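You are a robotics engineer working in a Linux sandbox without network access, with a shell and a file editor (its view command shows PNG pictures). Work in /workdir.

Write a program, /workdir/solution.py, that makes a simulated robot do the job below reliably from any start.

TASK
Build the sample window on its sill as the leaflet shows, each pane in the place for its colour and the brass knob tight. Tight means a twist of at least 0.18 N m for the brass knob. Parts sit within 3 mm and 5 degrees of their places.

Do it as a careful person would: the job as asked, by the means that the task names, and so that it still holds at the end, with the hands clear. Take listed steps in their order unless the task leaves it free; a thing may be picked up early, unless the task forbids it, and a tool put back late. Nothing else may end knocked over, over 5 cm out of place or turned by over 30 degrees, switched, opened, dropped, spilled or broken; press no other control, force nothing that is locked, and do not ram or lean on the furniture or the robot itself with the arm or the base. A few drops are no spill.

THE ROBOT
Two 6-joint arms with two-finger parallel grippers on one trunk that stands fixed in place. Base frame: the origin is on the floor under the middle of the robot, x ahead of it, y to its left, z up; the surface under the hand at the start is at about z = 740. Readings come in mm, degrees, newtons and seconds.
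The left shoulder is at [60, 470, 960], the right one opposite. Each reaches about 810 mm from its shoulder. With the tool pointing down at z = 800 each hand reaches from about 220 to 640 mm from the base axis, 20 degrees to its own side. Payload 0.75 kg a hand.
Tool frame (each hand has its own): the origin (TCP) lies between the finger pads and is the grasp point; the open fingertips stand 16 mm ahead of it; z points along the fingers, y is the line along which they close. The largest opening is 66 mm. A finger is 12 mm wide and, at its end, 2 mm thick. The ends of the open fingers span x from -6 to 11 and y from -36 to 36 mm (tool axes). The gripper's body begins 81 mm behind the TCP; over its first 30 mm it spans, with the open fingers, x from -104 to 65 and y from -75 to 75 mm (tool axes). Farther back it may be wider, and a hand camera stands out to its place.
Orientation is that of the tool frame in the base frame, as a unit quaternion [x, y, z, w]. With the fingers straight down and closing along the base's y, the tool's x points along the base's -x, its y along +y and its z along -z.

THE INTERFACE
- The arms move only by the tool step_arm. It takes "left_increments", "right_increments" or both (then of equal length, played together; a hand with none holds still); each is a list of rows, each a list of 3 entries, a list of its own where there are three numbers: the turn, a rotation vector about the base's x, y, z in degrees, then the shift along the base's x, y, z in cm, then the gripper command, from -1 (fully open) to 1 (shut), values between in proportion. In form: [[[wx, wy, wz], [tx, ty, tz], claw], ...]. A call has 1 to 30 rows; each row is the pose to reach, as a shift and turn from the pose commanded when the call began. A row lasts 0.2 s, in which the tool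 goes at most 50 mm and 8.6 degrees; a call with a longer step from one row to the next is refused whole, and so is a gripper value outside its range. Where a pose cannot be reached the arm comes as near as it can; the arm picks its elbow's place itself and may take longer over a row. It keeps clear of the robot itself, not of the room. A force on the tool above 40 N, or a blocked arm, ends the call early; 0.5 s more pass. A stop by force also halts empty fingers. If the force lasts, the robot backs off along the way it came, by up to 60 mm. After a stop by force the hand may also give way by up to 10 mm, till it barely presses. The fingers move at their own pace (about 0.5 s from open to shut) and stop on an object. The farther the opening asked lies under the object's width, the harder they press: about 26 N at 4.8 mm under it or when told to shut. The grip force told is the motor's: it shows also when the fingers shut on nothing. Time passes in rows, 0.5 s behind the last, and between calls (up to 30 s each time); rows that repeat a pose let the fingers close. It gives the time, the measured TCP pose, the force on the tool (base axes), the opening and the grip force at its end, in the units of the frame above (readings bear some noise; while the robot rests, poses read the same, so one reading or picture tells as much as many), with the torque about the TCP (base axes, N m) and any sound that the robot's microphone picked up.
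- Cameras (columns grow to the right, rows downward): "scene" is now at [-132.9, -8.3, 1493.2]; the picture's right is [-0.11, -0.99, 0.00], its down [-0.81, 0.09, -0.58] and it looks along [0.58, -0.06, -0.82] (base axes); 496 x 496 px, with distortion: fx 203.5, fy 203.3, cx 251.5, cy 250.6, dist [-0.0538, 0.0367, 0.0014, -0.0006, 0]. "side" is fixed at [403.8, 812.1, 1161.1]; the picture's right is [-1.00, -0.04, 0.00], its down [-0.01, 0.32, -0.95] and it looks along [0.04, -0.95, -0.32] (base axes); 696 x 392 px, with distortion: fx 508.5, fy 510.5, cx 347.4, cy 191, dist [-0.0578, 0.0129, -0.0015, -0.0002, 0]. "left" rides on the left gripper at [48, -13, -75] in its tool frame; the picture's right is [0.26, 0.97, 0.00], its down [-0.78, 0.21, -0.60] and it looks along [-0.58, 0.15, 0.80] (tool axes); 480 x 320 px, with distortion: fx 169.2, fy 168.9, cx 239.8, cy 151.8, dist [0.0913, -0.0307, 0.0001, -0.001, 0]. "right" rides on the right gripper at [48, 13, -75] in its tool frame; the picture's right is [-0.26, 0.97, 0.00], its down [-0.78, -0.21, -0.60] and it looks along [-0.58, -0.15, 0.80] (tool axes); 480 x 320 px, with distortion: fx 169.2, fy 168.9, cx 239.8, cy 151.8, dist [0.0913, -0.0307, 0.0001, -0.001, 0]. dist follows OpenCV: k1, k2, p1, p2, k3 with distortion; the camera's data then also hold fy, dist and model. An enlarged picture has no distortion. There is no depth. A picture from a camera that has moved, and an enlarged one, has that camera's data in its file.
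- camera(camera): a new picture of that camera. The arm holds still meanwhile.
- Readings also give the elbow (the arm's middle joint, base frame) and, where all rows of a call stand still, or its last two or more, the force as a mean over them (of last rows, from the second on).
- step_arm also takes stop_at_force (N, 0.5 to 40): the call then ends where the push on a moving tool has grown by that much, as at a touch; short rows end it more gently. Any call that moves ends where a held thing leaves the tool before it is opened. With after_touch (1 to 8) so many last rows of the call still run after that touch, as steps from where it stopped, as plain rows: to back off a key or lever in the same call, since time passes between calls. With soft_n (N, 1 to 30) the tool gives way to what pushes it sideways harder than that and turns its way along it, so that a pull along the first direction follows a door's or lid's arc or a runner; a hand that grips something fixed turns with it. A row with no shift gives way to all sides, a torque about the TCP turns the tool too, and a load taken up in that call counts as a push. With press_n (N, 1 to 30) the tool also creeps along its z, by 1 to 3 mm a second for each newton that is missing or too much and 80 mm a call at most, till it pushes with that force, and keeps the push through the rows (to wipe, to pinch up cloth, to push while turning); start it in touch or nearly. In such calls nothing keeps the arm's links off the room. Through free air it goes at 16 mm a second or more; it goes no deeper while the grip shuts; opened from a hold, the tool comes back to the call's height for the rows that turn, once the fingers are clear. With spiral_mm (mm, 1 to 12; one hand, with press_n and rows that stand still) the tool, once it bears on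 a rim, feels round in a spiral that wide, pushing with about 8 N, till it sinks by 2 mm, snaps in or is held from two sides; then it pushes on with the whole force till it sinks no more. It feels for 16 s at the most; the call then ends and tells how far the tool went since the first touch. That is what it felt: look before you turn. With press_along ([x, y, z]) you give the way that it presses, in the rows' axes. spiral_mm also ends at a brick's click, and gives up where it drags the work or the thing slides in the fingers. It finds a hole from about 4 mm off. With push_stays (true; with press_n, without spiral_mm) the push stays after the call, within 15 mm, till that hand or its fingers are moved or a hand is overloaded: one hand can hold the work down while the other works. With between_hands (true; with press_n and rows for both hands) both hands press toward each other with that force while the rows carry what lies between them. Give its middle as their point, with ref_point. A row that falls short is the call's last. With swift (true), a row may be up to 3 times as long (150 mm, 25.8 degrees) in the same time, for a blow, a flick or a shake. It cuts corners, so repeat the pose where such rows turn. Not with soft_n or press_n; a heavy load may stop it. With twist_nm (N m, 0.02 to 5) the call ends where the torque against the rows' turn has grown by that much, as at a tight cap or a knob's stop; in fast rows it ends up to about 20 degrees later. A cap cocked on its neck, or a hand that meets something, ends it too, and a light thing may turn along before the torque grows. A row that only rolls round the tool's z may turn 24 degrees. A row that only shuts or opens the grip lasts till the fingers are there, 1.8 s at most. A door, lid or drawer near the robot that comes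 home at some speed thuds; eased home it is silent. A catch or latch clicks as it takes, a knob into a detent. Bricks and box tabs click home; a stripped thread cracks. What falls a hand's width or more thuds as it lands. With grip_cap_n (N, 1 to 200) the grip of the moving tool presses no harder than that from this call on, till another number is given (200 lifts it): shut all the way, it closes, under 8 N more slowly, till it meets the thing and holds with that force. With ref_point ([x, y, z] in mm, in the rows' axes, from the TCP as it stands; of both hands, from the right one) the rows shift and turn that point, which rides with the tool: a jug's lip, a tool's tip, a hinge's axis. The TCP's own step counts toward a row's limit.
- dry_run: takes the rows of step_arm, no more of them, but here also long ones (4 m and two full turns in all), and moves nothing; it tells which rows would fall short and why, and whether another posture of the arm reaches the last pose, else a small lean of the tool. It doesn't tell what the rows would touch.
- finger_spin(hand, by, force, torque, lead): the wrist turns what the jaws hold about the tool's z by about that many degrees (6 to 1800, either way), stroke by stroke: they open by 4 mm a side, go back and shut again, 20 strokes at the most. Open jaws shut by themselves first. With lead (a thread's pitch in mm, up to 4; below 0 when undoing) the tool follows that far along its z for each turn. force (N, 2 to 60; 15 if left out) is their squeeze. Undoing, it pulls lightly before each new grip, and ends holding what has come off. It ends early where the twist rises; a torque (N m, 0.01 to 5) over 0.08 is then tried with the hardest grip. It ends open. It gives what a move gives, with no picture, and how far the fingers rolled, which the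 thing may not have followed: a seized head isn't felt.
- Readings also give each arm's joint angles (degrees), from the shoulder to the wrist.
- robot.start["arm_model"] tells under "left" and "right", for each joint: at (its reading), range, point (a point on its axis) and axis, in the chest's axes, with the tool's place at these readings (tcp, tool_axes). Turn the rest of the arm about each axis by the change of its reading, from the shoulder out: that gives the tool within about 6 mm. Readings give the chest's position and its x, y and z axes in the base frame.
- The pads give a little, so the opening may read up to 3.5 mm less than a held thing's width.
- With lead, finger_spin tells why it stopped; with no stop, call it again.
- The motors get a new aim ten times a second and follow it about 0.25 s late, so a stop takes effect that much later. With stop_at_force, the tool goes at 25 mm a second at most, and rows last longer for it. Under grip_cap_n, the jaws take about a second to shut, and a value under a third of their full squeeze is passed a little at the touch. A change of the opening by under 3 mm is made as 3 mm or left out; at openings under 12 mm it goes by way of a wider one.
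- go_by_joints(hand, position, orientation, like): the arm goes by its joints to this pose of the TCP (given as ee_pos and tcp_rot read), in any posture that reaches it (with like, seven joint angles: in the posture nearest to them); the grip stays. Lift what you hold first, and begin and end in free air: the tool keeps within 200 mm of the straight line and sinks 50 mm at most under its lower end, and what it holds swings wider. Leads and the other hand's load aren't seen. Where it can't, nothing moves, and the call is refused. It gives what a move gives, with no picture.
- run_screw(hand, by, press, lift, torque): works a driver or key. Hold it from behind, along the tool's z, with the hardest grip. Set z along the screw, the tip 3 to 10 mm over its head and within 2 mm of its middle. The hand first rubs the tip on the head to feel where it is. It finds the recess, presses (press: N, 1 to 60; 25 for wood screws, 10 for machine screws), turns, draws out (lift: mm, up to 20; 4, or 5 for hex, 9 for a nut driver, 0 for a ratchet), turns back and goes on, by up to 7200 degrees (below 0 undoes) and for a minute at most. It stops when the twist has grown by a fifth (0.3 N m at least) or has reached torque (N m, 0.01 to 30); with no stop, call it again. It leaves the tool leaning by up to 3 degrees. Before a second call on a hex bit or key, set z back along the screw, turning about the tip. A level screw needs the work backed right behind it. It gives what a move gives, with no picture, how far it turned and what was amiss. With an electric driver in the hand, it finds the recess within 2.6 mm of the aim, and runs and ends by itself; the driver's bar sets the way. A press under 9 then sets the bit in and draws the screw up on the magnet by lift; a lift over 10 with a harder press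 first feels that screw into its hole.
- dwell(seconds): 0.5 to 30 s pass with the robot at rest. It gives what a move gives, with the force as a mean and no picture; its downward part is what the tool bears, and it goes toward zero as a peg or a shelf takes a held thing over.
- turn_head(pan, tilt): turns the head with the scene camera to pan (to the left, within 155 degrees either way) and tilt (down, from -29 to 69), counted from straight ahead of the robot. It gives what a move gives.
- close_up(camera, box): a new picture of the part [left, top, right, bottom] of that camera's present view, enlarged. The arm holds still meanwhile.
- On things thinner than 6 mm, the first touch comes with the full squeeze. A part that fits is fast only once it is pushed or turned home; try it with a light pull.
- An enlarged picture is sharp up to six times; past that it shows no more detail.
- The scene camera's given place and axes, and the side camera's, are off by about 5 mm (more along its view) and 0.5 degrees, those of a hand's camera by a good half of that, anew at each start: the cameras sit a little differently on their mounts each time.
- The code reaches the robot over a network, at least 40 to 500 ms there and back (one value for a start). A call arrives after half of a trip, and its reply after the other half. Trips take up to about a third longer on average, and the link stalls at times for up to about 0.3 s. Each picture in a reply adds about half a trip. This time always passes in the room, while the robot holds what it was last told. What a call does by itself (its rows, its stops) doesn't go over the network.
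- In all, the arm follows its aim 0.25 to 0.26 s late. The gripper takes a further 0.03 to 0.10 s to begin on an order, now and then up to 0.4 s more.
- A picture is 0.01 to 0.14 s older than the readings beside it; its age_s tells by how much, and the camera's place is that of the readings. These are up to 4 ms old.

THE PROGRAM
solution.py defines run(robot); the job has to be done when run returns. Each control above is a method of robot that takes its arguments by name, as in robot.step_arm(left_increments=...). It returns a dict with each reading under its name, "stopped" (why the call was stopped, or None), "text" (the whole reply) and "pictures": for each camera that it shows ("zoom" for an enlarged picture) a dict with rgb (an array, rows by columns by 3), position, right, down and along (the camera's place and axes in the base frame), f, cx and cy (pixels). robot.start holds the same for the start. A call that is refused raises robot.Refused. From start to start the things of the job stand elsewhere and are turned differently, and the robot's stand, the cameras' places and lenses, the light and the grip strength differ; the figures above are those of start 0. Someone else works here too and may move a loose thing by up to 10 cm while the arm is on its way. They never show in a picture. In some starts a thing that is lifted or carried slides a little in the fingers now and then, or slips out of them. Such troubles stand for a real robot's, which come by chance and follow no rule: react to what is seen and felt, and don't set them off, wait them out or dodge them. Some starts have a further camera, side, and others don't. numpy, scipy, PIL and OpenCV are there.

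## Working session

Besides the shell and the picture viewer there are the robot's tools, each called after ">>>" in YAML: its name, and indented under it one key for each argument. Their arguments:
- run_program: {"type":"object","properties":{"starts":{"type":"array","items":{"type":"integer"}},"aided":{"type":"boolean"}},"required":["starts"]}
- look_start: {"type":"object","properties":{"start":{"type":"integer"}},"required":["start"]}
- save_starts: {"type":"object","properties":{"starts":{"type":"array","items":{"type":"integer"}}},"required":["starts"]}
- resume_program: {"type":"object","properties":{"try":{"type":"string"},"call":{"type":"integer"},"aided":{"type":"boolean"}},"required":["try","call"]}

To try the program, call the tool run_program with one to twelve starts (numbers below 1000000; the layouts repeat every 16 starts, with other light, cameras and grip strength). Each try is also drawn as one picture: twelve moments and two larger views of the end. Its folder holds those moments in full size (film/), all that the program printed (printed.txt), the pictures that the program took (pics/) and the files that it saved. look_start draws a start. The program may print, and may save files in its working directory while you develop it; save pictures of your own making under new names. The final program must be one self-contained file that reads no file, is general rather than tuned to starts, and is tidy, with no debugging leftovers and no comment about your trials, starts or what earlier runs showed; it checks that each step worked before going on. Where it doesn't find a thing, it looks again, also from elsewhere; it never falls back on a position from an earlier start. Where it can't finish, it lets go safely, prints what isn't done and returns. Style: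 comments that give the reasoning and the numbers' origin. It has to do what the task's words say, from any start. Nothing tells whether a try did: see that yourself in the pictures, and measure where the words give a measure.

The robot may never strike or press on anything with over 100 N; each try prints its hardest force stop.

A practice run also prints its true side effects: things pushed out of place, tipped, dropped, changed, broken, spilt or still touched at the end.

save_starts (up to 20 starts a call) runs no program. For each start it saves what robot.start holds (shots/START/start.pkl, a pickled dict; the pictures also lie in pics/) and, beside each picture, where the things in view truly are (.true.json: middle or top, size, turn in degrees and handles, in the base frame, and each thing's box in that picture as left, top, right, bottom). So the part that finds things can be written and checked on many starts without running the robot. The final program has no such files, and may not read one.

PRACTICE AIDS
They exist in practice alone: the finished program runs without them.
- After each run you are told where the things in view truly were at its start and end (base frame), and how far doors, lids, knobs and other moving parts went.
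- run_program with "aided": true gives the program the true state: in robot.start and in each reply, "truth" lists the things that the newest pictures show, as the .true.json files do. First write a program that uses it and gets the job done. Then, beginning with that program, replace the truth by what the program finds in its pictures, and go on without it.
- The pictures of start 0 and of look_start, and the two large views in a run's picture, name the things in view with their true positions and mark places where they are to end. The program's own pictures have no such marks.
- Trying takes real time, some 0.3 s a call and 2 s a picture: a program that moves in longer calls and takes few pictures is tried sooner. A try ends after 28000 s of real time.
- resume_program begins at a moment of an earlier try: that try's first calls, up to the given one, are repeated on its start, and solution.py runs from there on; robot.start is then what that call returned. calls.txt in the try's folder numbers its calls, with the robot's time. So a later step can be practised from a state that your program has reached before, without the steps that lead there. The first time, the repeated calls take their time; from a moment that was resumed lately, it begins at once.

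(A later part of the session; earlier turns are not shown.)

```bash
cd /workdir && cat src/e_rig.py src/f_find.py
```

```text
# ---------------------------------------------------------------- moving and looking

# Each joint stops this far short of its aim (dry friction), and gravity holds it this far off;
# both were read from slow sweeps. The sag is learnt further from every free move.
FRICTION = np.radians([.17, 1.25, .38, .22, .3, .1])
SAG = np.radians([0, -1.4, -.4, 0, 0, 0])
# Every row that moves lands off by chance, by this much (standard deviation of repeated moves).
SCATTER = spread(.4, .1)
FULL_OPENING = 66


class Setback(Exception):
    """A step did not work out; the job looks again and takes it anew."""


def between(a, b, share):
    """The pose that share of the way from a to b."""
    return a @ nudge(gap(a, b) * share)


class Rig:
    """The robot's controls, in terms of true poses."""

    def __init__(self, robot):
        self.robot, self.world = robot, World()
        self.aim, self.sag = {}, {hand: SAG.copy() for hand in SIDES}
        self.claw, self.bite = dict.fromkeys(SIDES, -1.), dict.fromkeys(SIDES, 0)
        self.lenses = robot.start['pictures']
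        self.read(robot.start)
        for hand in SIDES:
            self.aim[hand] = self.world.joints[hand]
            self.world.mount[hand] = inv(forward(hand, self.aim[hand])) @ camera_pose(self.lenses[hand])
        self.world.scene_camera = camera_pose(self.lenses['scene'])

    def read(self, reply):
        self.reply = reply
        for hand in SIDES:
            axes = Rotation.from_quat(reply[hand + '_tcp_rot']).as_matrix()
            self.take_pose(hand, frame(reply[hand + '_ee_pos'], axes))
            self.world.opening[hand] = reply[hand + '_grip_width']

    def take_pose(self, hand, pose):
        q = inverse(hand, pose)
        if not np.isnan(q).any():
            self.world.moved(hand, q)

    def play(self, hand, aims, **options):
        """Sends joint aims as rows. False if the robot cut them short."""
        steps = [self.aim[hand]]
        for aim in aims:
            step = gap(forward(hand, steps[-1]), forward(hand, aim))
            count = int(max(norm(step[:3]) / 45, norm(step[3:]) / (7.5 * DEG))) + 1
            steps += list(np.linspace(steps[-1], aim, count + 1)[1:])
        for first in range(1, len(steps), 30):
            start, rows = forward(hand, self.aim[hand]), []
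            for aim in steps[first:first + 30]:
                pose = forward(hand, aim)
                swing = Rotation.from_matrix(pose[:3, :3] @ start[:3, :3].T).as_rotvec(degrees=True)
                rows.append([swing.tolist(), ((pose - start)[:3, 3] / 10).tolist(), self.claw[hand]])
            self.read(self.robot.step_arm(**{hand + '_increments': rows}, **options))
            self.aim[hand] = aim
            cut = self.reply['stopped'] or 'now the measured' in self.reply['text']
            if cut:
                self.aim[hand] = self.world.joints[hand]
            for side in SIDES:
                name = self.world.held(side)
                if name and self.claw[side] == 1 and self.world.opening[side] < self.bite[side] - 2.5:
                    self.world.forget(name)
                    raise Setback(f'the {name} slipped out of the {side} hand')
            if cut:
                return False
        return True

    def glide(self, hand, path, free=True, **options):
        """Follows joint readings, each aim leading by its friction; ends with no joint strained."""
        aims, last, drive = [], self.world.joints[hand], np.zeros(6)
        for q in path:
            drive = np.clip(drive + (q - last) / (.08 * DEG), -1, 1)
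            aims.append(q + self.sag[hand] + FRICTION * drive)
            last = q
        done = self.play(hand, aims + aims[-1:] * 2 + [last + self.sag[hand]], **options)
        if done and free:
            self.sag[hand] += .5 * (np.abs(drive) > .9) * np.clip(last - self.world.joints[hand], -DEG, DEG)
        return done

    def travel(self, hand, corners):
        """Goes through joint readings at up to 30 mm and 6 degrees a row, easing in and out."""
        path = []
        for a, b in zip([self.world.joints[hand]] + corners, corners):
            poses = [forward(hand, q) for q in np.linspace(a, b, 9)]
            steps = np.array([gap(p, q) for p, q in zip(poses, poses[1:])])
            count = int(8 * max(norm(steps[:, :3], 1).max() / 30, norm(steps[:, 3:], 1).max() / (6 * DEG))) + 2
            t = np.arange(1, count + 1) / count
            path += list(a + (b - a) * (t - np.sin(2 * np.pi * t) / (4 * np.pi))[:, None])
        if not self.glide(hand, path):
            raise Setback(f'the {hand} arm was stopped on its way')

    def slide(self, hand, target, step=8, free=True, start=None, **options):
        """Moves the tool along a straight line to a true pose, step mm a row."""
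        start = self.world.pose(hand) if start is None else start
        way = gap(start, target)
        count = int(max(norm(way[:3]) / step, norm(way[3:]) / (step * .4 * DEG))) + 1
        path = [self.world.readings_for(hand, between(start, target, k / count)) for k in range(1, count + 1)]
        if min(map(joint_room, path)) < -2 * DEG:
            raise Setback(f'the {hand} arm cannot reach there')
        return self.glide(hand, path, free, **options)

    def reach(self, hand, target, points, tolerance, step=5):
        """Slides to a pose, and corrects until points of the tool are within tolerance of theirs."""
        for attempt in range(8):
            self.slide(hand, target, step)
            miss = apply(self.world.pose(hand), points) - apply(target, points)
            if norm(miss * (1, 1, .6), 1).max() < tolerance * (1 + attempt / 8):
                return

    def swoop(self, hand, target, trim, tips):
        """Rises, then comes down on a pose so that every joint slides in the last row.

        A row's scatter is a few tenths of a mm only if all joints follow it; with some of them
        stuck it grows to 2 mm. trim: what earlier swoops fell short by. Gives this one's share.
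        """
        q, pose = self.world.readings_for(hand, target), target
        scatter = norm([self.world.readings_for(hand, pose @ nudge(d)) - q for d in np.diag(SCATTER)], 0)
        down = q - self.world.readings_for(hand, raised(pose, 1))
        way = np.where(down + scatter * (0, .1, .1, 0, 0, 0) > 0, 1, -1)
        for height in range(4, 20):
            stroke = way * np.maximum(4 * scatter, np.abs(down) * height)
            if (apply(forward(hand, q - stroke), tips) - apply(forward(hand, q), tips))[:, 2].min() > 3:
                break
        aim, slack = q + self.sag[hand] + FRICTION * way + trim, 2 * FRICTION * way
        top = aim - slack - 1.6 * stroke
        self.play(hand, [top, top, top + slack * (0, .5, 0, 0, 0, 0), top + slack * (.5, .9, .5, .5, .5, .5),
                         aim - stroke, aim, aim])
        self.feel(hand)
        return q - self.world.joints[hand]

    def dip(self, hand, depth):
        """One row straight down from a swoop's end, whose joints have no slack left to take up."""
        q = self.world.joints[hand]
        aim = self.aim[hand] + self.world.readings_for(hand, raised(self.world.pose(hand), -depth)) - q
        self.play(hand, [aim, aim])

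    def grip(self, hand, opening, rows=4, **options):
        self.claw[hand], self.bite[hand] = float(np.clip(1 - 2 * opening / FULL_OPENING, -1, 1)), 0
        self.play(hand, [self.aim[hand]] * rows, **options)
        self.bite[hand] = self.world.opening[hand]

    def jump(self, hand, pose):
        """Goes by joints to a pose as read; after that the commanded pose is known exactly."""
        q, sign = inverse(hand, pose), -SIDES[hand]
        like = np.insert(np.degrees(q) * [sign, 1, 1, sign, 1, sign], 2, 0)
        self.read(self.robot.go_by_joints(hand=hand, position=pose[:3, 3].tolist(), like=like.tolist(),
                                          orientation=Rotation.from_matrix(pose[:3, :3]).as_quat().tolist()))
        self.aim[hand] = q

    def pixels(self, camera, points):
        """Where points fall in the camera's own, distorted picture, and which of them it shows."""
        lens = self.lenses[camera]
        seen = apply(inv(self.world.camera(camera)[0]), points)
        flat = seen[:, :2] / np.maximum(seen[:, 2:], 1)
        r2 = np.minimum((flat ** 2).sum(1, keepdims=True), 2.5)
        k1, k2 = lens.get('dist', (0, 0))[:2]
        pixels = flat * (1 + k1 * r2 + k2 * r2 ** 2) * lens['f'] + [lens['cx'], lens['cy']]
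        return pixels, (seen[:, 2] > 10) & (pixels > 0).all(1) & (pixels < lens['rgb'].shape[1::-1]).all(1)

    def shoot(self, camera, points=None, margin=0):
        """A close-up of some points and margin mm round them (None if out of view), or of all."""
        size = np.array(self.lenses[camera]['rgb'].shape[1::-1])
        low, high = np.zeros(2), size
        if points is not None:
            shifts = np.vstack([np.zeros(3), np.eye(3), -np.eye(3)]) * margin
            pixels, shown = self.pixels(camera, (np.reshape(points, (-1, 1, 3)) + shifts).reshape(-1, 3))
            if not shown.any():
                return None
            low, high = pixels[shown].min(0), pixels[shown].max(0)
        span = size * np.clip(((high - low) / size).max(), 1 / 6, 1)  # sharp up to six times
        corner = np.clip((low + high - span) / 2, 0, size - span)
        reply = self.robot.close_up(camera=camera, box=np.round(np.r_[corner, corner + span]).astype(int).tolist())
        picture = dict(reply['pictures']['zoom'], camera=camera)
        if camera in SIDES:
            self.take_pose(camera, camera_pose(picture) @ inv(self.world.mount[camera]))
        return dict(picture, joints=dict(self.world.joints), opening=dict(self.world.opening))

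    def feel(self, hand):
        """Reads the hand's pose from a picture, which gives it with less noise than a move does."""
        self.shoot(hand)

    def shots(self, *views):
        """Close-ups, each given as shoot's arguments."""
        return [picture for picture in (self.shoot(*view) for view in views) if picture]


# ---------------------------------------------------------------- finding things

# Each material's colour against the table's, as in OPPONENTS: mean and spread of its lit and of
# its shaded faces, measured in pictures under different lights.
TONES = {'table': [((0, 0, 0), (.12, .015, .012)), ((-.3, .01, 0), (.25, .03, .02))],
         'white': [((.55, .03, .015), (.15, .03, .02)), ((-.05, .06, .01), (.3, .025, .015)),
                   ((.55, -.08, .07), (.15, .05, .04))],  # overexposed under warm light
         'wood': [((-.07, .32, .03), (.15, .04, .02)), ((-.7, .29, .02), (.25, .05, .025))],
         'brass': [((-.1, .35, .125), (.4, .07, .03))], 'red': [((-.4, .45, -.25), (.45, .12, .06))],
         'bronze': [((-.35, .3, .03), (.15, .12, .025))], 'green': [((-.22, .08, .18), (.15, .12, .03))],
         'blue': [((-.15, -.18, -.06), (.13, .1, .03))], 'frosted': [((.33, .025, 0), (.1, .025, .015))],
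         'dark': [((-1, .1, .01), (.45, .15, .03))]}
TONES['glass'] = [mode for tint in OPACITY for mode in TONES[tint]]
ANY_TONE = .1  # density of a colour that belongs to none of them (print, glints, edges)
# Heights of the things' origins over the table as they stand on it.
STANDING = {'leaflet': 0, 'level': 0, 'sill': 30, 'post block': 28, 'pane block': 20, 'rail': 9, 'bar': 8, 'knob': 0}
SLOTS = {'post block': [frame((0, y, 0)) for y in (-70, 0, 70)],
         'pane block': [frame((0, y, 21)) for y in (-75, -25, 25, 75)]}
LOADS = {'post block': ('near stile', 'mullion', 'far stile'), 'pane block': tuple(OPACITY)}
# What is seen of the pane block is mostly its panes, in any order; the posts differ by their pins.
GUISES = {**SHAPES, 'leaflet': [loft([(pm(210), (-96, -95), 0), (pm(210), (73, 74), 245)], 'white')],
          'post block': SHAPES['post block'] + [box(pm(13), pm(12, y), (0, POST), 'white') for y in (-70, 0, 70)],
          'pane block': [box(pm(65), (-100, -75), (-20, 0), 'wood')]
          + [box(pm(55), pm(2.5, y), (0, 57), 'glass') for y in (-75, -25, 25, 75)]
          + [box(pm(5, x), (-75, 100), (-20, 0), 'wood') for x in (-60, 60)]}
MARKS = {**SHAPES, 'stile': SHAPES['stile'][3:4], 'mullion': SHAPES['mullion'][3:4]}


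class Skin:
    """Points spread evenly over a shape's outer faces, with normals, materials and area each."""

    def __init__(self, solids, count):
        rng, solids = np.random.default_rng(0), [s for s in solids if s.stuff in TONES]
        hulls = [ConvexHull(s.corners) for s in solids]
        triangles = np.vstack([h.points[h.simplices] for h in hulls])
        owners = np.concatenate([[list(TONES).index(s.stuff)] * len(h.simplices) for s, h in zip(solids, hulls)])
        areas = norm(np.cross(triangles[:, 1] - triangles[:, 0], triangles[:, 2] - triangles[:, 0]), 1) / 2
        k = np.searchsorted(np.cumsum(areas), (np.arange(count) + .5) / count * areas.sum())
        points = (rng.dirichlet(np.ones(3), count)[..., None] * triangles[k]).sum(1)
        normals = np.vstack([h.equations[:, :3] for h in hulls])[k]
        outer = ~np.any([(np.c_[points + .5 * normals, np.ones(count)] @ s.planes.T < 0).all(1) for s in solids], 0)
        self.points, self.normals, self.stuffs, self.area = points[outer], normals[outer], owners[k][outer], areas.sum() / count


class Sight:
    """A picture held against the known scene: how much likelier each pixel is for each material."""

    def __init__(self, world, picture, fine):
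        self.picture = picture
        self.shrink = shrink = 1 if fine or picture['f'] < 400 else 2
        self.camera = world.camera(picture['camera'], picture['joints'])[0]
        self.size = np.array(picture['rgb'].shape[1::-1]) // shrink
        small = cv2.resize(picture['rgb'].astype(np.float32), tuple(self.size.tolist()), interpolation=cv2.INTER_AREA)
        self.ways = rays(picture, self.camera, (np.indices(self.size[::-1]).reshape(2, -1).T[:, ::-1] + .5) * shrink - .5)
        scene = world.scene(picture)
        self.depth, piece = cast(scene, self.camera[:3, 3], self.ways)[:2]
        known = np.array([list(TONES).index(s.stuff if s.stuff in TONES else 'dark') for _, _, s in scene] + [-1])[piece]
        tones = np.log(small.reshape(-1, 3) + 6) @ OPPONENTS
        # The table fills most of where it is expected, so its median gives exposure and cast.
        self.usable = (known == 0).sum() > 300
        tones -= np.median(tones[known == 0], 0) if self.usable else 0
        self.brightness = tones[:, 0]
        densities = [sum(np.exp(-.5 * (((tones - mean) / size) ** 2).sum(1)) / np.prod(size) for mean, size in modes)
                     / len(modes) / (2 * np.pi) ** 1.5 for modes in TONES.values()]
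        self.likely = np.log1p(np.array(densities) / ANY_TONE)
        self.gain = self.likely - np.where(known < 0, 3, self.likely[known, np.arange(len(known))])
        self.beyond = known < 0

    def index(self, points):
        """The pixel of each point, and whether it shows there: in view and behind nothing known."""
        pixels = np.floor((project(self.picture, self.camera, points) + .5) / self.shrink)
        shown = ((pixels >= 0) & (pixels < self.size)).all(-1)
        index = np.where(shown, pixels[..., 1] * self.size[0] + pixels[..., 0], 0).astype(int)
        return index, shown & (norm(points - self.camera[:3, 3], -1) < self.depth[index] + 12)

    def groove(self, pose):
        """How much darker a post at this pose is where its groove should be, on top and down the side."""
        facing = apply(inv(pose), self.camera[:3, 3])[0] > 100
        line = np.array([(10, 0, POST)] * 2 + [(13, 0, z) for z in (110, 120, 130, 140) if facing])
        index, shown = self.index(apply(pose, line + np.array([(0, -7.5, 0), (0, 0, 0), (0, 7.5, 0)])[:, None]))
        return ((.5, -1, .5) @ self.brightness[index] - .2) @ shown.all(0)

    def hints(self, stuff, height):
        """Where pixels of this material that nothing known explains meet a level plane."""
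        chosen = (self.gain[stuff] > 2) & (self.ways[:, 2] < -.1) & (~self.beyond | (height > TABLE + 100))
        along = (height - self.camera[2, 3]) / self.ways[chosen, 2]
        return (self.camera[:3, 3] + along[:, None] * self.ways[chosen])[along < self.depth[chosen] + 12]


def judge(sights, skin, poses):
    """For a thing at each pose: its gain summed over its solid angle, that angle, and the share shown."""
    axes, sums, views = poses[:, :3, :3].transpose(0, 2, 1), 0, 0
    points, normals = skin.points @ axes + poses[:, None, :3, 3], skin.normals @ axes
    for sight in sights:
        back = sight.camera[:3, 3] - points
        index, shown = sight.index(points)
        distance = norm(back, 2)
        facing = np.maximum((normals * back).sum(2), 0) / distance * shown
        angle = facing * skin.area / distance ** 2
        sums = sums + np.array([angle * sight.gain[skin.stuffs, index], angle, facing / len(skin.points)])
        views = views + (facing > 0)
    return (sums / np.maximum(views, 1)).sum(2) if sights else np.zeros((3, len(poses)))


def first_of_each(cells):
    return np.sort(np.unique(cells, axis=0, return_index=True)[1])


class Finder:
    """Finds things by the colours that they would give the pictures; the edge fit then refines."""

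    def __init__(self, world):
        self.world = world

    def sights(self, pictures, fine=False):
        return [s for s in (Sight(self.world, p, fine) for p in pictures) if s.usable]

    def table(self, pictures):
        """Measures the table top as the largest patch of its colour, and notes spots free on it."""
        cells = np.stack(np.meshgrid(np.arange(170, 1200, 10), np.arange(-900, 901, 10), [TABLE], indexing='ij'), -1)[:, :, 0]
        bare = np.zeros(cells.shape[:2], bool)
        for sight in self.sights(pictures):
            index, shown = sight.index(cells)
            bare |= shown & (sight.likely[0, index] > 6.5)
        patches = ndimage.label(ndimage.binary_opening(bare, np.ones((3, 3))))[0]
        top = patches == 1 + np.bincount(patches.ravel(), minlength=2)[1:].argmax()
        if top.sum() < 1000:
            raise Setback('the table is not in sight')
        xs, ys = cells[top.sum(1) > 20, 0, 0], cells[0, top.sum(0) > 15, 1]
        self.world.table = box((xs[0], xs[-1]), (ys[0], ys[-1]), (TABLE - 20, TABLE), 'table')
        spots = cells[::3, ::4][ndimage.binary_erosion(top, np.ones((5, 5)))[::3, ::4], :2]
        self.world.free_spots = sorted(spots[norm(spots - (300, 0), 1) < 350], key=lambda p: norm(p - (300, 0)))

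    def search(self, name, pictures, rests=None):
        """The likeliest pose of an unknown thing on the table, or None if nothing there is like it."""
        kind, rng, sights = PARTS[name], self.world.rng, self.sights(pictures)
        skin, found, table = Skin(GUISES[kind], 150), [], self.world.table
        stuff = np.bincount(skin.stuffs).argmax()

        def poses(states, rest):
            out = np.tile(np.eye(4), (len(states), 1, 1))
            out[:, :3, :3] = Rotation.from_rotvec(states[:, 2:] * (0, 0, 1)).as_matrix()
            out[:, :2, 3], out[:, 2, 3] = states[:, :2], TABLE
            return out @ rest

        for rest in rests or [frame((0, 0, STANDING[kind]))]:
            points = apply(rest, skin.points[skin.stuffs == stuff])
            hints = np.vstack([np.zeros((0, 3))] + [s.hints(stuff, TABLE + points[:, 2].mean()) for s in sights])[:, :2]
            hints = rng.permutation(hints[(np.abs(hints - table.middle[:2]) < table.half[:2] + 30).all(1)])
            hints = hints[first_of_each(hints // (np.ptp(points, axis=0).max() / 20 + 3))][:500]
            if not len(hints):
                continue
            # Half a turn is all that differs; in these yaws a thing's own y points away from the robot.
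            states = np.array([(*p, yaw) for p in hints for yaw in np.radians(np.arange(-175, 0, 180 if kind == 'knob' else 10))])
            for size in (12, 8, 5, 3, 2, 1.5, 1, 0):
                states = states[np.argsort(-judge(sights, skin, poses(states, rest))[0])]
                best = states[first_of_each(states / (1, 1, DEG) // (2 * size + .1))[:30]]
                states = np.vstack([best, np.repeat(best, 10, 0) + rng.normal(size=(10 * len(best), 3)) * size * (1, 1, .6 * DEG)])
                if size == 5:
                    skin = Skin(GUISES[kind], 700)
            found.append((*judge(sights, skin, poses(best[:1], rest))[:, 0], poses(best[:1], rest)[0]))
        gain, angle, share, pose = max(found, key=lambda f: f[0], default=(0, 0, 0, None))
        print('   search', name, round(gain / (angle + 1e-9), 1), round(share, 2))
        # Things in plain view gain 3 to 6 a pixel, and show a quarter of their skin.
        return (gain, pose) if gain > 1.8 * angle and share > .08 else (0, None)

    def find(self, names, pictures):
        """Enters in the estimate those of these unknown things that the pictures show.

        The one that explains most goes first, so that no small thing is seen in a large one.
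        """
        world, gains = self.world, dict.fromkeys(names, np.inf)
        while gains:
            name = max(gains, key=gains.get)
            gains[name], pose = self.search(name, pictures)
            if pose is None or gains[name] == max(gains.values()):
                del gains[name]
                if pose is not None:
                    self.enter(name, pose, pictures)

    def stayed(self, name, pictures):
        """Whether a thing on the table is still at its place; if not, it is found anew or forgotten."""
        world = self.world
        before, middle = world.snapshot(), world.pose(name)
        world.forget(name)
        pose = self.search(name, pictures)[1]
        if pose is not None and norm((pose - middle)[:3, 3]) < 8 and (name == 'knob' or abs(pose[:3, 0] @ middle[:3, 1]) < .15):
            world.restore(before)
            return True
        if pose is not None:
            self.enter(name, pose, pictures)
        return False

    def stand(self, name, pose):
        """Enters a thing as lying on the table, which leaves only its place and yaw in doubt."""
        self.world.put(name, None, pose, np.full(6, 1e-3))
        self.world.loosen(name, spread((4, 4, .4), (.15, .15, 3)), frame(axes=pose[:3, :3].T))

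    def enter(self, name, pose, pictures):
        """Fits a found thing's edges, and drops it again if they are not there."""
        world = self.world
        self.stand(name, pose)
        if name in LOADS:
            self.load(name, pictures)
        elif name in OBSTACLES:
            world.absorb(pictures, [name])
        elif world.absorb(pictures).get(name, (0, 0))[1] < .4:
            print('   dropped', name)
            world.forget(name)

    def load(self, block, pictures):
        """Tells which part stands in which of a block's slots, and which way the stiles' grooves face."""
        world, names, sights = self.world, LOADS[block], self.sights(pictures, True)
        slots = world.pose(block) @ np.array(SLOTS[block])
        gains = np.array([judge(sights, Skin(MARKS[PARTS[n]], 500), slots)[0] for n in names])
        order = max(itertools.permutations(range(len(names))), key=lambda o: gains[range(len(names)), o].sum())
        for name, k in zip(names, order):
            world.put(name, block, SLOTS[block][k], spread((.6, .6, .3), (.7, .7, 1)))
        world.absorb(pictures)
        for name in set(names) & set(STILES):
            ways, sights = (np.eye(4), turn('z', np.pi)), self.sights(pictures, True)
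            print('   groove',np.array([sum(s.groove(world.pose(name) @ way) for s in sights) for way in ways]))
            way = max(ways, key=lambda way: sum(s.groove(world.pose(name) @ way) for s in sights))
            world.put(name, block, world.relative[name] @ way, spread((.6, .6, .3), (.7, .7, 1)))
```

```bash
cd /workdir && cat src/g_plan.py dev/devtools.py
```

```text
# ---------------------------------------------------------------- planning

PAD = 8       # the pads bear on a part this far ahead of the tool's origin
TIP = 16      # and the fingers end this far ahead of it
LEEWAY = 8    # room between each open finger and the part as the hand comes
LET_GO = 4    # the same as it leaves
BACK = 45     # length of the straight way in and out, and of the lift off a support
HOVER = 38    # a part is brought this far over its guides; the stud stands 30 over the posts
PARKED = {hand: pointing((340, 450 * side, 1100), -55 * DEG * side, 30 * DEG) for hand, side in SIDES.items()}


class Grip:
    """A way to hold a part: the tool's pose in the part's frame, and the width between the pads.

    like: the grip that it amounts to, if the part is round.
    """

    def __init__(self, pose, width, like=None):
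        self.pose, self.width, self.like = pose, width, like or self


def grips_round(points, closings, step=10):
    """Grips at these points for each (heading of the closing line, width), from all round."""
    return [Grip(backed(frame(point) @ turn('z', heading + flip) @ turn('y', np.pi - lean), PAD), width)
            for point in points for heading, width in closings for flip in (0, np.pi)
            for lean in np.radians(np.arange(-180, 180, step))]


POST_GRIPS = grips_round([(0, 0, z) for z in (35, 60, 85, 110, 132)], [(0, 24), (np.pi / 2, 26)])
PANE_GRIPS = grips_round([(x, 0, z) for x in (-42, -21, 0, 21, 42) for z in (-28, 0, 28)
                          if z or abs(x) > 40], [(0, 5)])
TURNING_GRIPS, HIGH_GRIPS = ([Grip(backed(frame((0, 0, z)) @ turn('y', np.pi - lean * DEG), PAD), 27.4)
                              for lean in range(-70, 71, 5)] for z in (16, 20))
KNOB_GRIPS = TURNING_GRIPS + HIGH_GRIPS
ROUND = [turn('z', a * DEG) for a in range(0, 360, 15)]
GRIPS = {'stile': POST_GRIPS, 'mullion': POST_GRIPS, **{tint: PANE_GRIPS for tint in OPACITY},
         'bar': grips_round([(x, 0, z) for x in (-34, -17, 0, 17, 34) for z in (-6, 8)], [(0, 20)], 5),
         'rail': grips_round([(x, 0, z) for x in range(-100, 101, 20) for z in (-4, 4)], [(0, 28)]),
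         'knob': KNOB_GRIPS + [Grip(way @ g.pose, g.width, g) for g in KNOB_GRIPS for way in ROUND[1:]]}
# Where a part may change hands: over the table's near edge, upright or turned any way.
MEETINGS = np.array([frame(place, axes) for place in ((330, 0, 1000), (400, 0, 1030), (310, 70, 1010), (310, -70, 1010))
                     for axes in [way[:3, :3] for way in ROUND] + list(Rotation.random(500, 0).as_matrix())])


def part_boxes(name):
    """Boxes round a part in its own frame."""
    if name == 'leaflet':
        return Boxes.of([(frame((0, -10, 122)) @ turn('x', -35 * DEG), box(pm(215), pm(12), pm(155), 'white'))])
    return Boxes.of((np.eye(4), s) for s in SHAPES[PARTS[name]])


def middle_of(name):
    boxes = part_boxes(name)
    return np.average(boxes.middle, 0, boxes.half.prod(1))


class Seat:
    """A place in the window: its pose, and how a part goes down into it.

    entry: height over the place at which the part meets its guides; leading: the points that
    meet them; play: how far off these may be; most_fall: greatest height from which the guides
    bring the part home by themselves; bite: how deep it has to be to be surely in them.
    """

    def __init__(self, sill, relative, entry, leading, play, most_fall=0, bite=3.5):
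        self.relative, self.pose, self.play = relative, sill @ relative, np.array(play)
        self.entry, self.leading, self.most_fall, self.bite = entry, np.array(leading, float), most_fall, bite


# Heights over the sill's top, stacked from its groove's floor, 72 mm panes and the bar's web.
LOWER_PANE = 32
BAR = LOWER_PANE + 36 + 4.5
UPPER_PANE = BAR + 4.5 + 36
RAIL_TOP = POST + 18
THREAD = 6  # set on the stud, the knob rests this far over the rail: six turns of 1 mm
LEFT_BAY, RIGHT_BAY = -PITCH / 2, PITCH / 2
WINDOW = Boxes.of([(np.eye(4), box(pm(155), pm(25), (0, RAIL_TOP + 15), 'white'))])

# The leaflet's steps 2 to 7: what goes where (x and z on the sill; x runs to the robot's right).
STEPS = [(('mullion',), 0, 0), (STILES, -PITCH, 0), (STILES, PITCH, 0),
         (('bronze',), RIGHT_BAY, LOWER_PANE), (('frosted',), LEFT_BAY, LOWER_PANE),
         (BARS, LEFT_BAY, BAR), (BARS, RIGHT_BAY, BAR),
         (('green',), RIGHT_BAY, UPPER_PANE), (('blue',), LEFT_BAY, UPPER_PANE),
         (('rail',), 0, POST + 9),
         (('knob',), 0, RAIL_TOP + THREAD)]


def seats_for(sill, name, x, z):
    """The seats at this place in the sill's frame, one for each way round that the part fits."""
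    kind, place = PARTS[name], frame((x, 0, z))
    both = place, place @ turn('z', np.pi)
    if kind in ('stile', 'mullion'):
        return [Seat(sill, p, TENON, [(0, 0, -TENON)], (.8, .8)) for p in ([both[x > 0]] if x else both)]
    if kind == 'knob':
        return [Seat(sill, place @ way, STUD - 18 - THREAD, [(0, 0, 0)], (.6, .6)) for way in ROUND]
    half, play = {'rail': (9, (.6, .6)), 'bar': (8, (.8, .5))}.get(kind, (36, (.8, .5)))
    leading = [(k, 0, -half) for k in ((-PITCH, 0, PITCH) if kind == 'rail' else pm(55))]
    entry = STUD if kind == 'rail' else POST - z + half
    most_fall = {'rail': 0, 'bar': entry - 8}.get(kind, entry - 40)
    return [Seat(sill, p, entry, leading, play, most_fall, 6 if kind == 'bar' else 3.5) for p in both]


class Planner:
    """Chooses grips, hand-overs, pushes and paths that are in reach and clear of all that is known."""
    BODY = {hand: Boxes.of((np.eye(4), s) for s in HAND_BODY + [LENS_BOX[hand]]) for hand in SIDES}
    LINKS = {k: Boxes.of([(np.eye(4), s)]) for k, s in ARM_LINKS.items()}

    def __init__(self, world):
        self.world, self.finger_boxes, self.usable = world, {}, {}
        self.dare = 0  # the boxes round the fingers are up to 4 mm too large: used up where nothing else goes

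    def fingers(self, opening):
        opening = round(min(opening, FULL_OPENING))
        if opening not in self.finger_boxes:
            self.finger_boxes[opening] = Boxes.of(fingers(np.eye(4), opening, FINGER_BLOCKS))
        return self.finger_boxes[opening]

    def hand(self, hand, opening):
        return self.BODY[hand] + self.fingers(opening)

    def arm(self, hand, q, tip):
        """The arm's boxes at these readings; tip: the boxes that ride with the tool."""
        frames = self.world.bent_chain(hand, q)[0]
        return sum((link.at(frames[k]) for k, link in self.LINKS.items()), tip.at(frames[6]))

    def loaded(self, hand):
        """The hand as it is, with what it holds."""
        boxes, name = self.hand(hand, self.world.opening[hand]), self.world.held(hand)
        return boxes + part_boxes(name).at(self.world.relative[name]) if name else boxes

    def room(self, *without):
        """Boxes of the furniture and of the parts that no hand holds."""
        names = [n for n, carrier in self.world.carrier.items() if n not in without and carrier not in SIDES]
        return sum((part_boxes(n).at(self.world.pose(n)) for n in names),
                   Boxes.of((np.eye(4), s) for s in (TABLE_TOP, DECK)))

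    def strain(self, hand, poses, easy=25):
        """A cost for coming within easy degrees of a joint's end at these tool poses; None beyond."""
        if joint_room(inverse(hand, np.array(poses))).min() < 0:
            return None
        least = min(joint_room(self.world.readings_for(hand, pose)) for pose in poses) / DEG
        return None if least < 4 else 1.5 * max(0, 1 - least / easy) ** 2

    def clear(self, hand, pose, opening, room, body=6, tips=1.5):
        """Whether the hand is clear at a pose; the fingers may come closer than the rest."""
        if self.fingers(opening).at(pose).clearance(room, tips) < tips - self.dare:
            return False
        forearm = self.LINKS[2].at(chain(hand, inverse(hand, pose))[2])
        return (self.BODY[hand].at(pose) + forearm).clearance(room, body) >= body

    def grips(self, name):
        """The part's grips at which it is clear of the gripper's body, for each hand."""
        kind = PARTS[name]
        if kind not in self.usable:
            boxes = part_boxes(name)
            self.usable[kind] = [(hand, g) for hand in SIDES for g in GRIPS[kind]
                                 if self.BODY[hand].at(g.pose).clearance(boxes, 5) >= 5]
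        return self.usable[kind]

    def burden(self, name, grip, pose):
        """A cost for a part that hangs off to one side of the pads, and for a leaning tool."""
        tool = pose @ grip.pose
        lever = apply(pose, middle_of(name)) - apply(tool, (0, 0, PAD))
        return (norm(lever[:2]) / 35) ** 2 + (np.arccos(np.clip(-tool[2, 2], -1, 1)) / (65 * DEG)) ** 2

    def pick_cost(self, name, hand, grip, pose, room):
        tool = pose @ grip.pose
        ways = [tool, backed(tool, BACK / 2), backed(tool, BACK), raised(tool, BACK / 2), raised(tool, BACK)]
        if tool[2, 2] > .1 or joint_room(inverse(hand, np.array(ways))).min() < 0:
            return None
        if not all(self.clear(hand, p, grip.width + 2 * LEEWAY, room) for p in ways):
            return None
        strain = self.strain(hand, ways[::2])
        return None if strain is None else strain + self.burden(name, grip, pose)

    def place_cost(self, name, hand, grip, seat, room):
        """Cost of seating a part with this grip, and the height from which it is left to slide."""
        tool = seat.pose @ grip.pose
        heights = np.r_[np.arange(seat.entry + HOVER, seat.most_fall, -15), np.arange(seat.most_fall, 0, -2), 0]
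        if tool[2, 2] > .1 or joint_room(inverse(hand, raised(tool, heights[0]))) < 0:
            return None
        opening, fall = grip.width + 2 * LET_GO, np.inf
        for height in heights:
            pose = raised(tool, height)
            if (joint_room(inverse(hand, pose)) < 6 * DEG or not self.clear(hand, pose, opening, room, 5)
                    or self.fingers(grip.width - 1).at(pose).clearance(room) < 2.5):
                break
            fall = height
        if fall > seat.most_fall:
            return None
        ways = [backed(raised(tool, fall), d) for d in (0, BACK / 2, BACK)]
        # Fine moves go astray near a stretched elbow or a straight wrist, so the entry needs more room.
        strains = self.strain(hand, ways + [raised(tool, heights[0])]), self.strain(hand, [raised(tool, seat.entry)], 45)
        if None in strains or not all(self.clear(hand, p, opening, room, 5) for p in ways):
            return None
        camera = inv(raised(tool, seat.entry) @ self.world.mount[hand])
        seen = apply(camera, apply(raised(seat.pose, seat.entry), seat.leading))
        hidden = np.mean((np.abs(seen[:, :2]) > seen[:, 2:] * (1.3, .85)).any(1))
        return strains[0] + 2 * strains[1] + 2 * self.burden(name, grip, seat.pose) + hidden + fall / 15, fall

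    def fall(self, hand, name, seat):
        """The height at which the part, as it is held now, has to be let go."""
        grip = Grip(inv(self.world.relative[name]), self.world.opening[hand] + 1)
        for self.dare in range(self.dare, 5, 2):
            found = self.place_cost(name, hand, grip, seat, self.room(name))
            if found:
                return found[1]
        raise Setback(f'the {name} cannot be seated as it is held')

    def picks(self, name, pose, room):
        """(cost, hand, grip) of the ways to take a part that lies at this pose, the best first."""
        costs = ((self.pick_cost(name, hand, g, pose, room), hand, g) for hand, g in self.grips(name))
        return sorted((c for c in costs if c[0] is not None), key=lambda c: c[0])

    def swivel(self, name):
        """For a lying part that no square grip reaches: hand, skew grip, and how that turns the part."""
        pose, room, found = self.world.pose(name), self.room(name), []
        for skew, (hand, grip) in itertools.product(np.radians([-15, 15, -30, 30, -45, 45]), self.grips(name)):
            point = apply(grip.pose, (0, 0, PAD))
            spin = frame(point) @ turn('z', skew) @ frame(-point)
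            askew = Grip(spin @ grip.pose, grip.width / np.cos(skew) + 16 * np.tan(abs(skew)))  # pads: 16 mm across
            cost = self.pick_cost(name, hand, askew, pose, room)
            if cost is not None and part_boxes(name).at(raised(pose @ spin, 3)).clearance(room) >= 2:
                found.append((cost - abs(skew), hand, askew, spin))
        return min(found, key=lambda f: f[0])[1:] if found else None

    def places(self, name, seats, among):
        """(cost, hand, grip, seat, fall) of the ways to seat a part, the best first."""
        room = self.room(name)
        costs = ((self.place_cost(name, hand, g, seat, room), hand, g, seat) for hand, g in among for seat in seats)
        return sorted(((c[0], hand, g, seat, c[1]) for c, hand, g, seat in costs if c), key=lambda c: c[0])

    def handover(self, name, starts, places, limit):
        """The cheapest route under limit on which the part changes hands in the air, or None."""
        poses, room, eases = MEETINGS @ frame(-middle_of(name)), self.room(name), {}

        def ease(hand, grip):
            """Per meeting: degrees of room in the joints, less some for a tilted or levering load."""
            if (hand, grip) not in eases:
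                tools = poses @ grip.pose
                least = np.minimum(*(joint_room(inverse(hand, backed(tools, d))) for d in (0, BACK))) / DEG
                lever = norm((tools @ (0, 0, PAD, 1) - MEETINGS[:, :, 3])[:, :2], 1)
                eases[hand, grip] = np.where(least > 12, np.minimum(least, 35) - lever / 4 + 5 * (poses[:, 2, 2] - 1), -np.inf)
            return eases[hand, grip]

        pairs = ((a[0] + b[0] + 2, *a[1:], *b[1:3]) for a in starts for b in places if a[1] != b[1])
        for cost, giver, given, taker, taken in sorted((p for p in pairs if p[0] < limit), key=lambda p: p[0]):
            if norm((given.pose - taken.pose) @ (0, 0, PAD, 1)) < 35 or norm((given.pose - taken.pose) @ (0, 0, -100, 1)) < 130:
                continue
            both = np.minimum(ease(giver, given), ease(taker, taken))
            giving, taking = self.hand(giver, given.width + 2 * LET_GO), self.hand(taker, taken.width + 2 * LEEWAY)
            if both.max() < 5 or any(giving.at(backed(given.pose, out)).clearance(taking.at(backed(taken.pose, back)), 12) < 12
                                     for out, back in ((0, 0), (0, BACK / 2), (BACK / 2, 0), (0, BACK), (BACK, 0))):
                continue
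            for k in np.argsort(-both)[:min(8, (both >= 5).sum())]:
                tools = [(hand, backed(poses[k] @ g.pose, d)) for hand, g in ((giver, given), (taker, taken)) for d in (0, BACK)]
                arms = [self.arm(hand, inverse(hand, tool), self.BODY[hand]) for hand, tool in tools[::2]]
                if (arms[0].clearance(arms[1], 20) >= 20 and part_boxes(name).at(poses[k]).clearance(room, 20) >= 20
                        and all(self.clear(hand, tool, FULL_OPENING, room, 20, 20) for hand, tool in tools)):
                    return cost, giver, given, ('pass', poses[k], taken)
        return None

    def stopover(self, name, starts, places, room, limit):
        """The cheapest route under limit on which the part is laid on a free spot and taken anew."""
        boxes, best, tried = part_boxes(name), None, 0
        wide, low = Boxes(boxes.middle, boxes.axes, boxes.half + (20, 20, 0)), (boxes.middle - boxes.half)[:, 2].min()
        for spot, way in itertools.product(self.world.free_spots, ROUND[::2]):
            if not starts or not places or starts[0][0] + places[0][0] + 3 >= limit or best and tried > 150:
                break
            pose = frame((*spot, TABLE - low)) @ way
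            if wide.at(raised(pose, 3)).clearance(room, 2) < 2:
                continue
            tried += 1
            puts = ((cost + more, hand, g) for cost, hand, g in starts[:15]
                    if (more := self.pick_cost(name, hand, g, pose, room)) is not None)
            gets = (cost + more for cost, hand, g, _, _ in places[:15] for spun in ROUND[::2 if name == 'knob' else 24]
                    if (more := self.pick_cost(name, hand, g, pose @ spun, room)) is not None)
            put = next(puts, None)
            cost = put[0] + next(gets, np.inf) + 3 if put else np.inf
            if cost < limit:
                limit, best = cost, (cost, *put[1:], ('rest', pose))
        return best

    def starts(self, name, room):
        """The ways to take a part, or the grip in which it is held already."""
        holder = self.world.carrier[name]
        if holder not in SIDES:
            return self.picks(name, self.world.pose(name), room)
        return [(0, holder, Grip(inv(self.world.relative[name]), self.world.opening[holder] + 1))]

    def route(self, name, seats):
        """How a part gets to its seat: cost, first hand and grip, and what that hand then does.

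        A hand-over costs as much as a slide of 30 mm, a stop on the table half as much again.
        """
        room = self.room(name)
        starts = self.starts(name, room)
        places = self.places(name, seats, [(hand, g) for hand, g in self.grips(name) if g.like is g]) if starts else []
        direct = self.places(name, seats, [starts[0][1:]]) if self.world.carrier[name] in SIDES else places
        first = {(hand, g.like): (cost, g) for cost, hand, g in starts[::-1]}
        best = min(((first[hand, g][0] + cost, hand, first[hand, g][1], ('seat', seat, fall))
                    for cost, hand, g, seat, fall in direct if (hand, g) in first), key=lambda r: r[0], default=(np.inf,))
        best = self.handover(name, starts, places, best[0]) or best
        if PARTS[name] in ('bar', 'rail', 'knob'):
            best = self.stopover(name, starts, places, room, best[0]) or best
        return best if len(best) > 1 else None

    def fetch(self, name, seats):
        """A route to a free spot for a part that the built window would hide or cut off, else None."""
        room, sill = self.room(name), self.world.pose('sill')
        later = room + WINDOW.at(sill)
        along, behind, _ = apply(inv(sill), self.world.pose(name)[:3, 3])
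        if not (behind > 0 and abs(along) < 200) and self.picks(name, self.world.pose(name), later):
            return None
        places = self.places(name, seats, [(hand, g) for hand, g in self.grips(name) if g.like is g])
        return self.stopover(name, self.starts(name, room), places, later, np.inf)

    def pull(self, block):
        """How to draw a block nearer if a part in it is out of reach: handle, hand, grip and shift.

        The handle is its nearest part; pulled by that, the block follows like a trailer.
        """
        world, here = self.world, self.world.pose(block)
        load = sorted(world.load_of(block), key=lambda n: world.relative[n][1, 3])
        bare, rest = self.room(*PARTS), self.room(block, *load)

        def easy(shift, most):
            picks = (self.picks(name, frame(shift) @ world.pose(name), bare) for name in load[::-1])
            return all(p and p[0][0] < most for p in picks)

        if len(load) < 2 or easy(np.zeros(3), 2.5):
            return None
        boxes = sum((part_boxes(n).at(world.relative[n]) for n in load), part_boxes(block))
        handles = self.picks(load[0], world.pose(load[0]), self.room(load[0]))
        for length, angle in itertools.product(range(20, 130, 10), (0, -15, 15, -30, 30)):
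            shift = (here @ turn('z', angle * DEG))[:3, 1] * -length
            if all(boxes.at(raised(frame(k * shift) @ here, 9)).clearance(rest, 8) >= 8 for k in (.5, 1)) and easy(shift, 1.2):
                for _, hand, grip in handles:
                    if self.pick_cost(load[0], hand, grip, frame(shift) @ world.pose(load[0]), rest) is not None:
                        return load[0], hand, grip, shift
        return None

    def push(self, block, shift):
        """Hand and tool pose at which both open fingertips touch the side that faces away from shift."""
        here, half, room = self.world.pose(block), SHAPES[block][0].half, self.room(block)
        inward = max((here[:3, k] * sign for k in (0, 1) for sign in (1, -1)), key=lambda way: way @ shift)
        tip = (here[:3, 3] - inward * (np.abs(inward @ here[:3, :3]) @ half + 3)) * (1, 1, 0) + (0, 0, TABLE + 11)
        options = []
        for hand, tilt, roll in itertools.product(SIDES, (5, 15, 25, 35, 45, 55), (0, np.pi)):
            tool = backed(pointing(tip, np.arctan2(inward[1], inward[0]), tilt * DEG) @ turn('z', roll), TIP)
            ways = [backed(tool, BACK), tool, frame(shift) @ tool, backed(frame(shift) @ tool, BACK)]
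            strain = self.strain(hand, ways)
            if strain is not None and all(self.clear(hand, p, FULL_OPENING, room) for p in ways):
                options.append((strain + tilt / 100, hand, tool))
        return min(options, key=lambda o: o[0])[1:] if options else None

    def strokes(self, knob):
        """The best way to turn the knob on its stud: hand, grip, first and last heading; or None.

        The stud is mostly out of reach from straight above, so the leaning tool swings round it.
        """
        room, found = self.room('knob'), []
        for hand, grip in itertools.product(SIDES, TURNING_GRIPS):
            if grip.pose[2, 2] > -.45:
                continue
            run, last = [], None
            for heading in np.radians(np.arange(360, -365, -5)):
                tool = frame(knob) @ turn('z', heading) @ grip.pose
                q = inverse(hand, tool)
                fine = (joint_room(q) > 8 * DEG and q[2] > 36 * DEG and joint_room(inverse(hand, backed(tool, BACK))) > 4 * DEG
                        and self.clear(hand, tool, grip.width + 2 * LEEWAY, room, 6, 3))
                if not fine or run and np.abs(q - last).max() > 20 * DEG:
                    if len(run) > 4:
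                        found.append((hand, grip, run[0], run[-1]))
                    run = []
                if fine:
                    run, last = run + [heading], q
        return max(found, key=lambda s: s[2] - s[3], default=None)

    def path(self, hand, target):
        """Joint readings through which the hand gets to a pose with its load, or None."""
        world, other = self.world, OTHER[hand]
        start, goal, tip = world.joints[hand], world.readings_for(hand, target), self.loaded(hand)
        if joint_room(goal) < 0:
            return None
        room = self.room() + self.arm(other, world.joints[other], self.loaded(other))
        ends = [(world.pose(hand)[:3, 3], self.arm(hand, start, tip).clearance(room)),
                (target[:3, 3], self.arm(hand, goal, tip).clearance(room))]

        def free(a, b):
            # Soft joints stray up to 15 mm on the way; near an end, its own room must do.
            for q in np.linspace(a, b, int(np.abs(b - a).max() / (1.5 * DEG)) + 3)[1:]:
                place = forward(hand, q)[:3, 3]
                needed = min(18, *(clear - 1 + max(0, norm(place - end) - 20) / 6 for end, clear in ends))
                if self.arm(hand, q, tip).clearance(room, needed) < needed:
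                    return False
            return True

        def aside(q, scale):
            pose = forward(hand, q)
            shift = scale * (world.rng.normal(size=3) * 50 + (-20, 20 * SIDES[hand], 70))
            return inverse(hand, frame(shift) @ backed(pose, scale * world.rng.uniform(0, 60)))

        if free(start, goal):
            return [goal]
        for scale in np.linspace(.3, 2.5, 120):
            a, b = aside(start, scale), aside(goal, scale)
            if min(joint_room(a), joint_room(b)) > 3 * DEG and free(start, a) and free(goal, b) and free(a, b):
                return [b, goal] if free(start, b) else [a, goal] if free(a, goal) else [a, b, goal]
        return None
# ---- development only
import pickle, copy, time, os
np.set_printoptions(precision=2, suppress=True, linewidth=200)
class Tap:
    def __init__(s, robot):
        s._r = robot; s.start = robot.start; s.Refused = robot.Refused; s.calls = []; s.n = 0
    def __getattr__(s, k):
        f = getattr(s._r, k)
        def call(**a):
            r = f(**a); s.n += 1
            s.calls.append((k, a, {x: v for x, v in r.items() if x != 'pictures'}))
            extra = [x for x in r.get('text', '').split('\n') if x and not x.startswith(('left_', 'right_', 'clock', 'chest', 'head pan', 'left joints allow', 'right joints allow'))] if k not in ('close_up', 'camera') else []
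            if extra or r.get('stopped'): print('   #%d' % s.n, k, r.get('stopped'), extra)
            return r
        return call
LOOKS = []
def overlay(world, p, scale=1):
    cam = world.camera(p['camera'], p['joints'])[0]; sc = world.scene(p)
    im = cv2.resize(p['rgb'], None, fx=scale, fy=scale, interpolation=cv2.INTER_CUBIC).copy()
    e = visible_edges(p, cam, sc, set(world.carrier) | set(SIDES))
    for u in e['pixel']: cv2.circle(im, tuple(np.round(((u + .5) * scale - .5) * 8).astype(int).tolist()), 6, (255, 0, 0), -1, cv2.LINE_AA, 3)
    return im
_absorb = World.absorb
TAP = [None]
def absorb(self, pictures, names=None):
    before = copy.deepcopy({k: v.corners if k == 'table' else v for k, v in self.__dict__.items()}); t = time.process_time()
    out = _absorb(self, pictures, names)
    t = time.process_time() - t
    if TAP[0] is not None:
        n = len(LOOKS); LOOKS.append(dict(before=before, pictures=pictures, names=names, call=TAP[0].n, out=out))
        print('  look %d (#%d) %.1fs' % (n, TAP[0].n, t), ' '.join(p['camera'][0] for p in pictures), ', '.join('%s %d %.2f' % (k, *v) for k, v in sorted(out.items())))
        ims = [overlay(self, p) for p in pictures]; H = max(i.shape[0] for i in ims)
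        cv2.imwrite('look%03d.jpg' % n, np.hstack([np.pad(i, ((0, H - i.shape[0]), (0, 4), (0, 0))) for i in ims])[..., ::-1], [1, 88])
    return out
World.absorb = absorb
def dump(tap, extra=None):
    pickle.dump(dict(calls=tap.calls, looks=LOOKS, start=tap.start, extra=extra), open('log.pkl', 'wb'))
def at(x, y, z, yaw): return frame((x, y, z)) @ turn('z', yaw * DEG)
def from_truth(world, things):
    kind = {'window mullion': ('mullion', 768), 'frosted pane': ('frosted', 781), 'bronze pane': ('bronze', 781), 'tinted pane': ('blue', 781), 'solar pane': ('green', 781), 'head rail': ('rail', 749), 'brass knob': ('knob', 740), 'post block': ('post block', 768), 'window sill': ('sill', 770), 'pane block': ('pane block', 760)}
    stiles = ['near stile', 'far stile']; bars = ['first bar', 'second bar']
    for t in sorted(things, key=lambda t: t['centre'][0]):
        if t['name'] == 'window stile': n, z = stiles.pop(0), 768
        elif t['name'] == 'glazing bar': n, z = bars.pop(0), 748
        elif t['name'] in kind: n, z = kind[t['name']]
        else: continue
        world.put(n, None, at(*t['centre'][:2], z, t['yaw']), spread((3, 3, .5), (.2, .2, 2)))
def desc(hand,g,pose):
    T=pose@g.pose; c=apply(g.pose,(0,0,PAD))
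    return '%s w%d at(%d,%d) tilt %d az %d cam%s'%(hand[0].upper(),g.width,round(c[0]),round(c[2]),round(np.degrees(np.arccos(np.clip(-T[2,2],-1,1)))),round(np.degrees(np.arctan2(T[1,2],T[0,2]))),'up' if T[2,0]>.05 else 'dn' if T[2,0]<-.05 else '')
def which_layout(truth):
    c={t['name']:t['centre'] for t in truth}
    return min(LAY,key=lambda k:sum(norm(np.array(c[n][:2])-LAY[k][i][:2]) for i,n in enumerate(('window sill','post block','pane block')) if n in c))
def save_state(job, tap, label):
    d = dict(table=job.world.table.corners, seated={k: vars(v) for k, v in job.seated.items()}, world={k: v for k, v in job.world.__dict__.items() if k != 'table'}, rig={k: v for k, v in job.rig.__dict__.items() if k not in ('robot', 'world', 'reply')},
             job={k: v for k, v in job.__dict__.items() if k not in ('robot', 'rig', 'world', 'planner', 'finder', 'seated')}, call=tap.n)
    d['rig']['lenses'] = {c: dict(p, rgb=np.broadcast_to(np.uint8(0), p['rgb'].shape).shape) for c, p in d['rig']['lenses'].items()}
    pickle.dump(d, open('state_%s.pkl' % label.replace(' ', '_'), 'wb')); print('== %s (call %d, %.0f s)' % (label, tap.n, job.rig.reply['clock']))
def load_state(tap, blob):
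    import base64, zlib
    d = pickle.loads(zlib.decompress(base64.b64decode(blob))); job = Job.__new__(Job); rig = Rig.__new__(Rig); w = World(); w.__dict__.update(d['world'])
    rig.__dict__.update(d['rig']); rig.lenses = {c: dict(p, rgb=np.zeros(p['rgb'], np.uint8)) for c, p in rig.lenses.items()}
    rig.robot, rig.world = tap, w; job.__dict__.update(d['job']); job.robot, job.rig, job.world, job.planner = tap, rig, w, Planner(w); job.finder = Finder(w); w.table = Solid(d['table'], 'table'); job.seated = {k: Seat.__new__(Seat) for k in d['seated']}; [vars(job.seated[k]).update(v) for k, v in d['seated'].items()]; tap.n = d['call']
    rig.read(tap.dwell(seconds=.5)); return job
```

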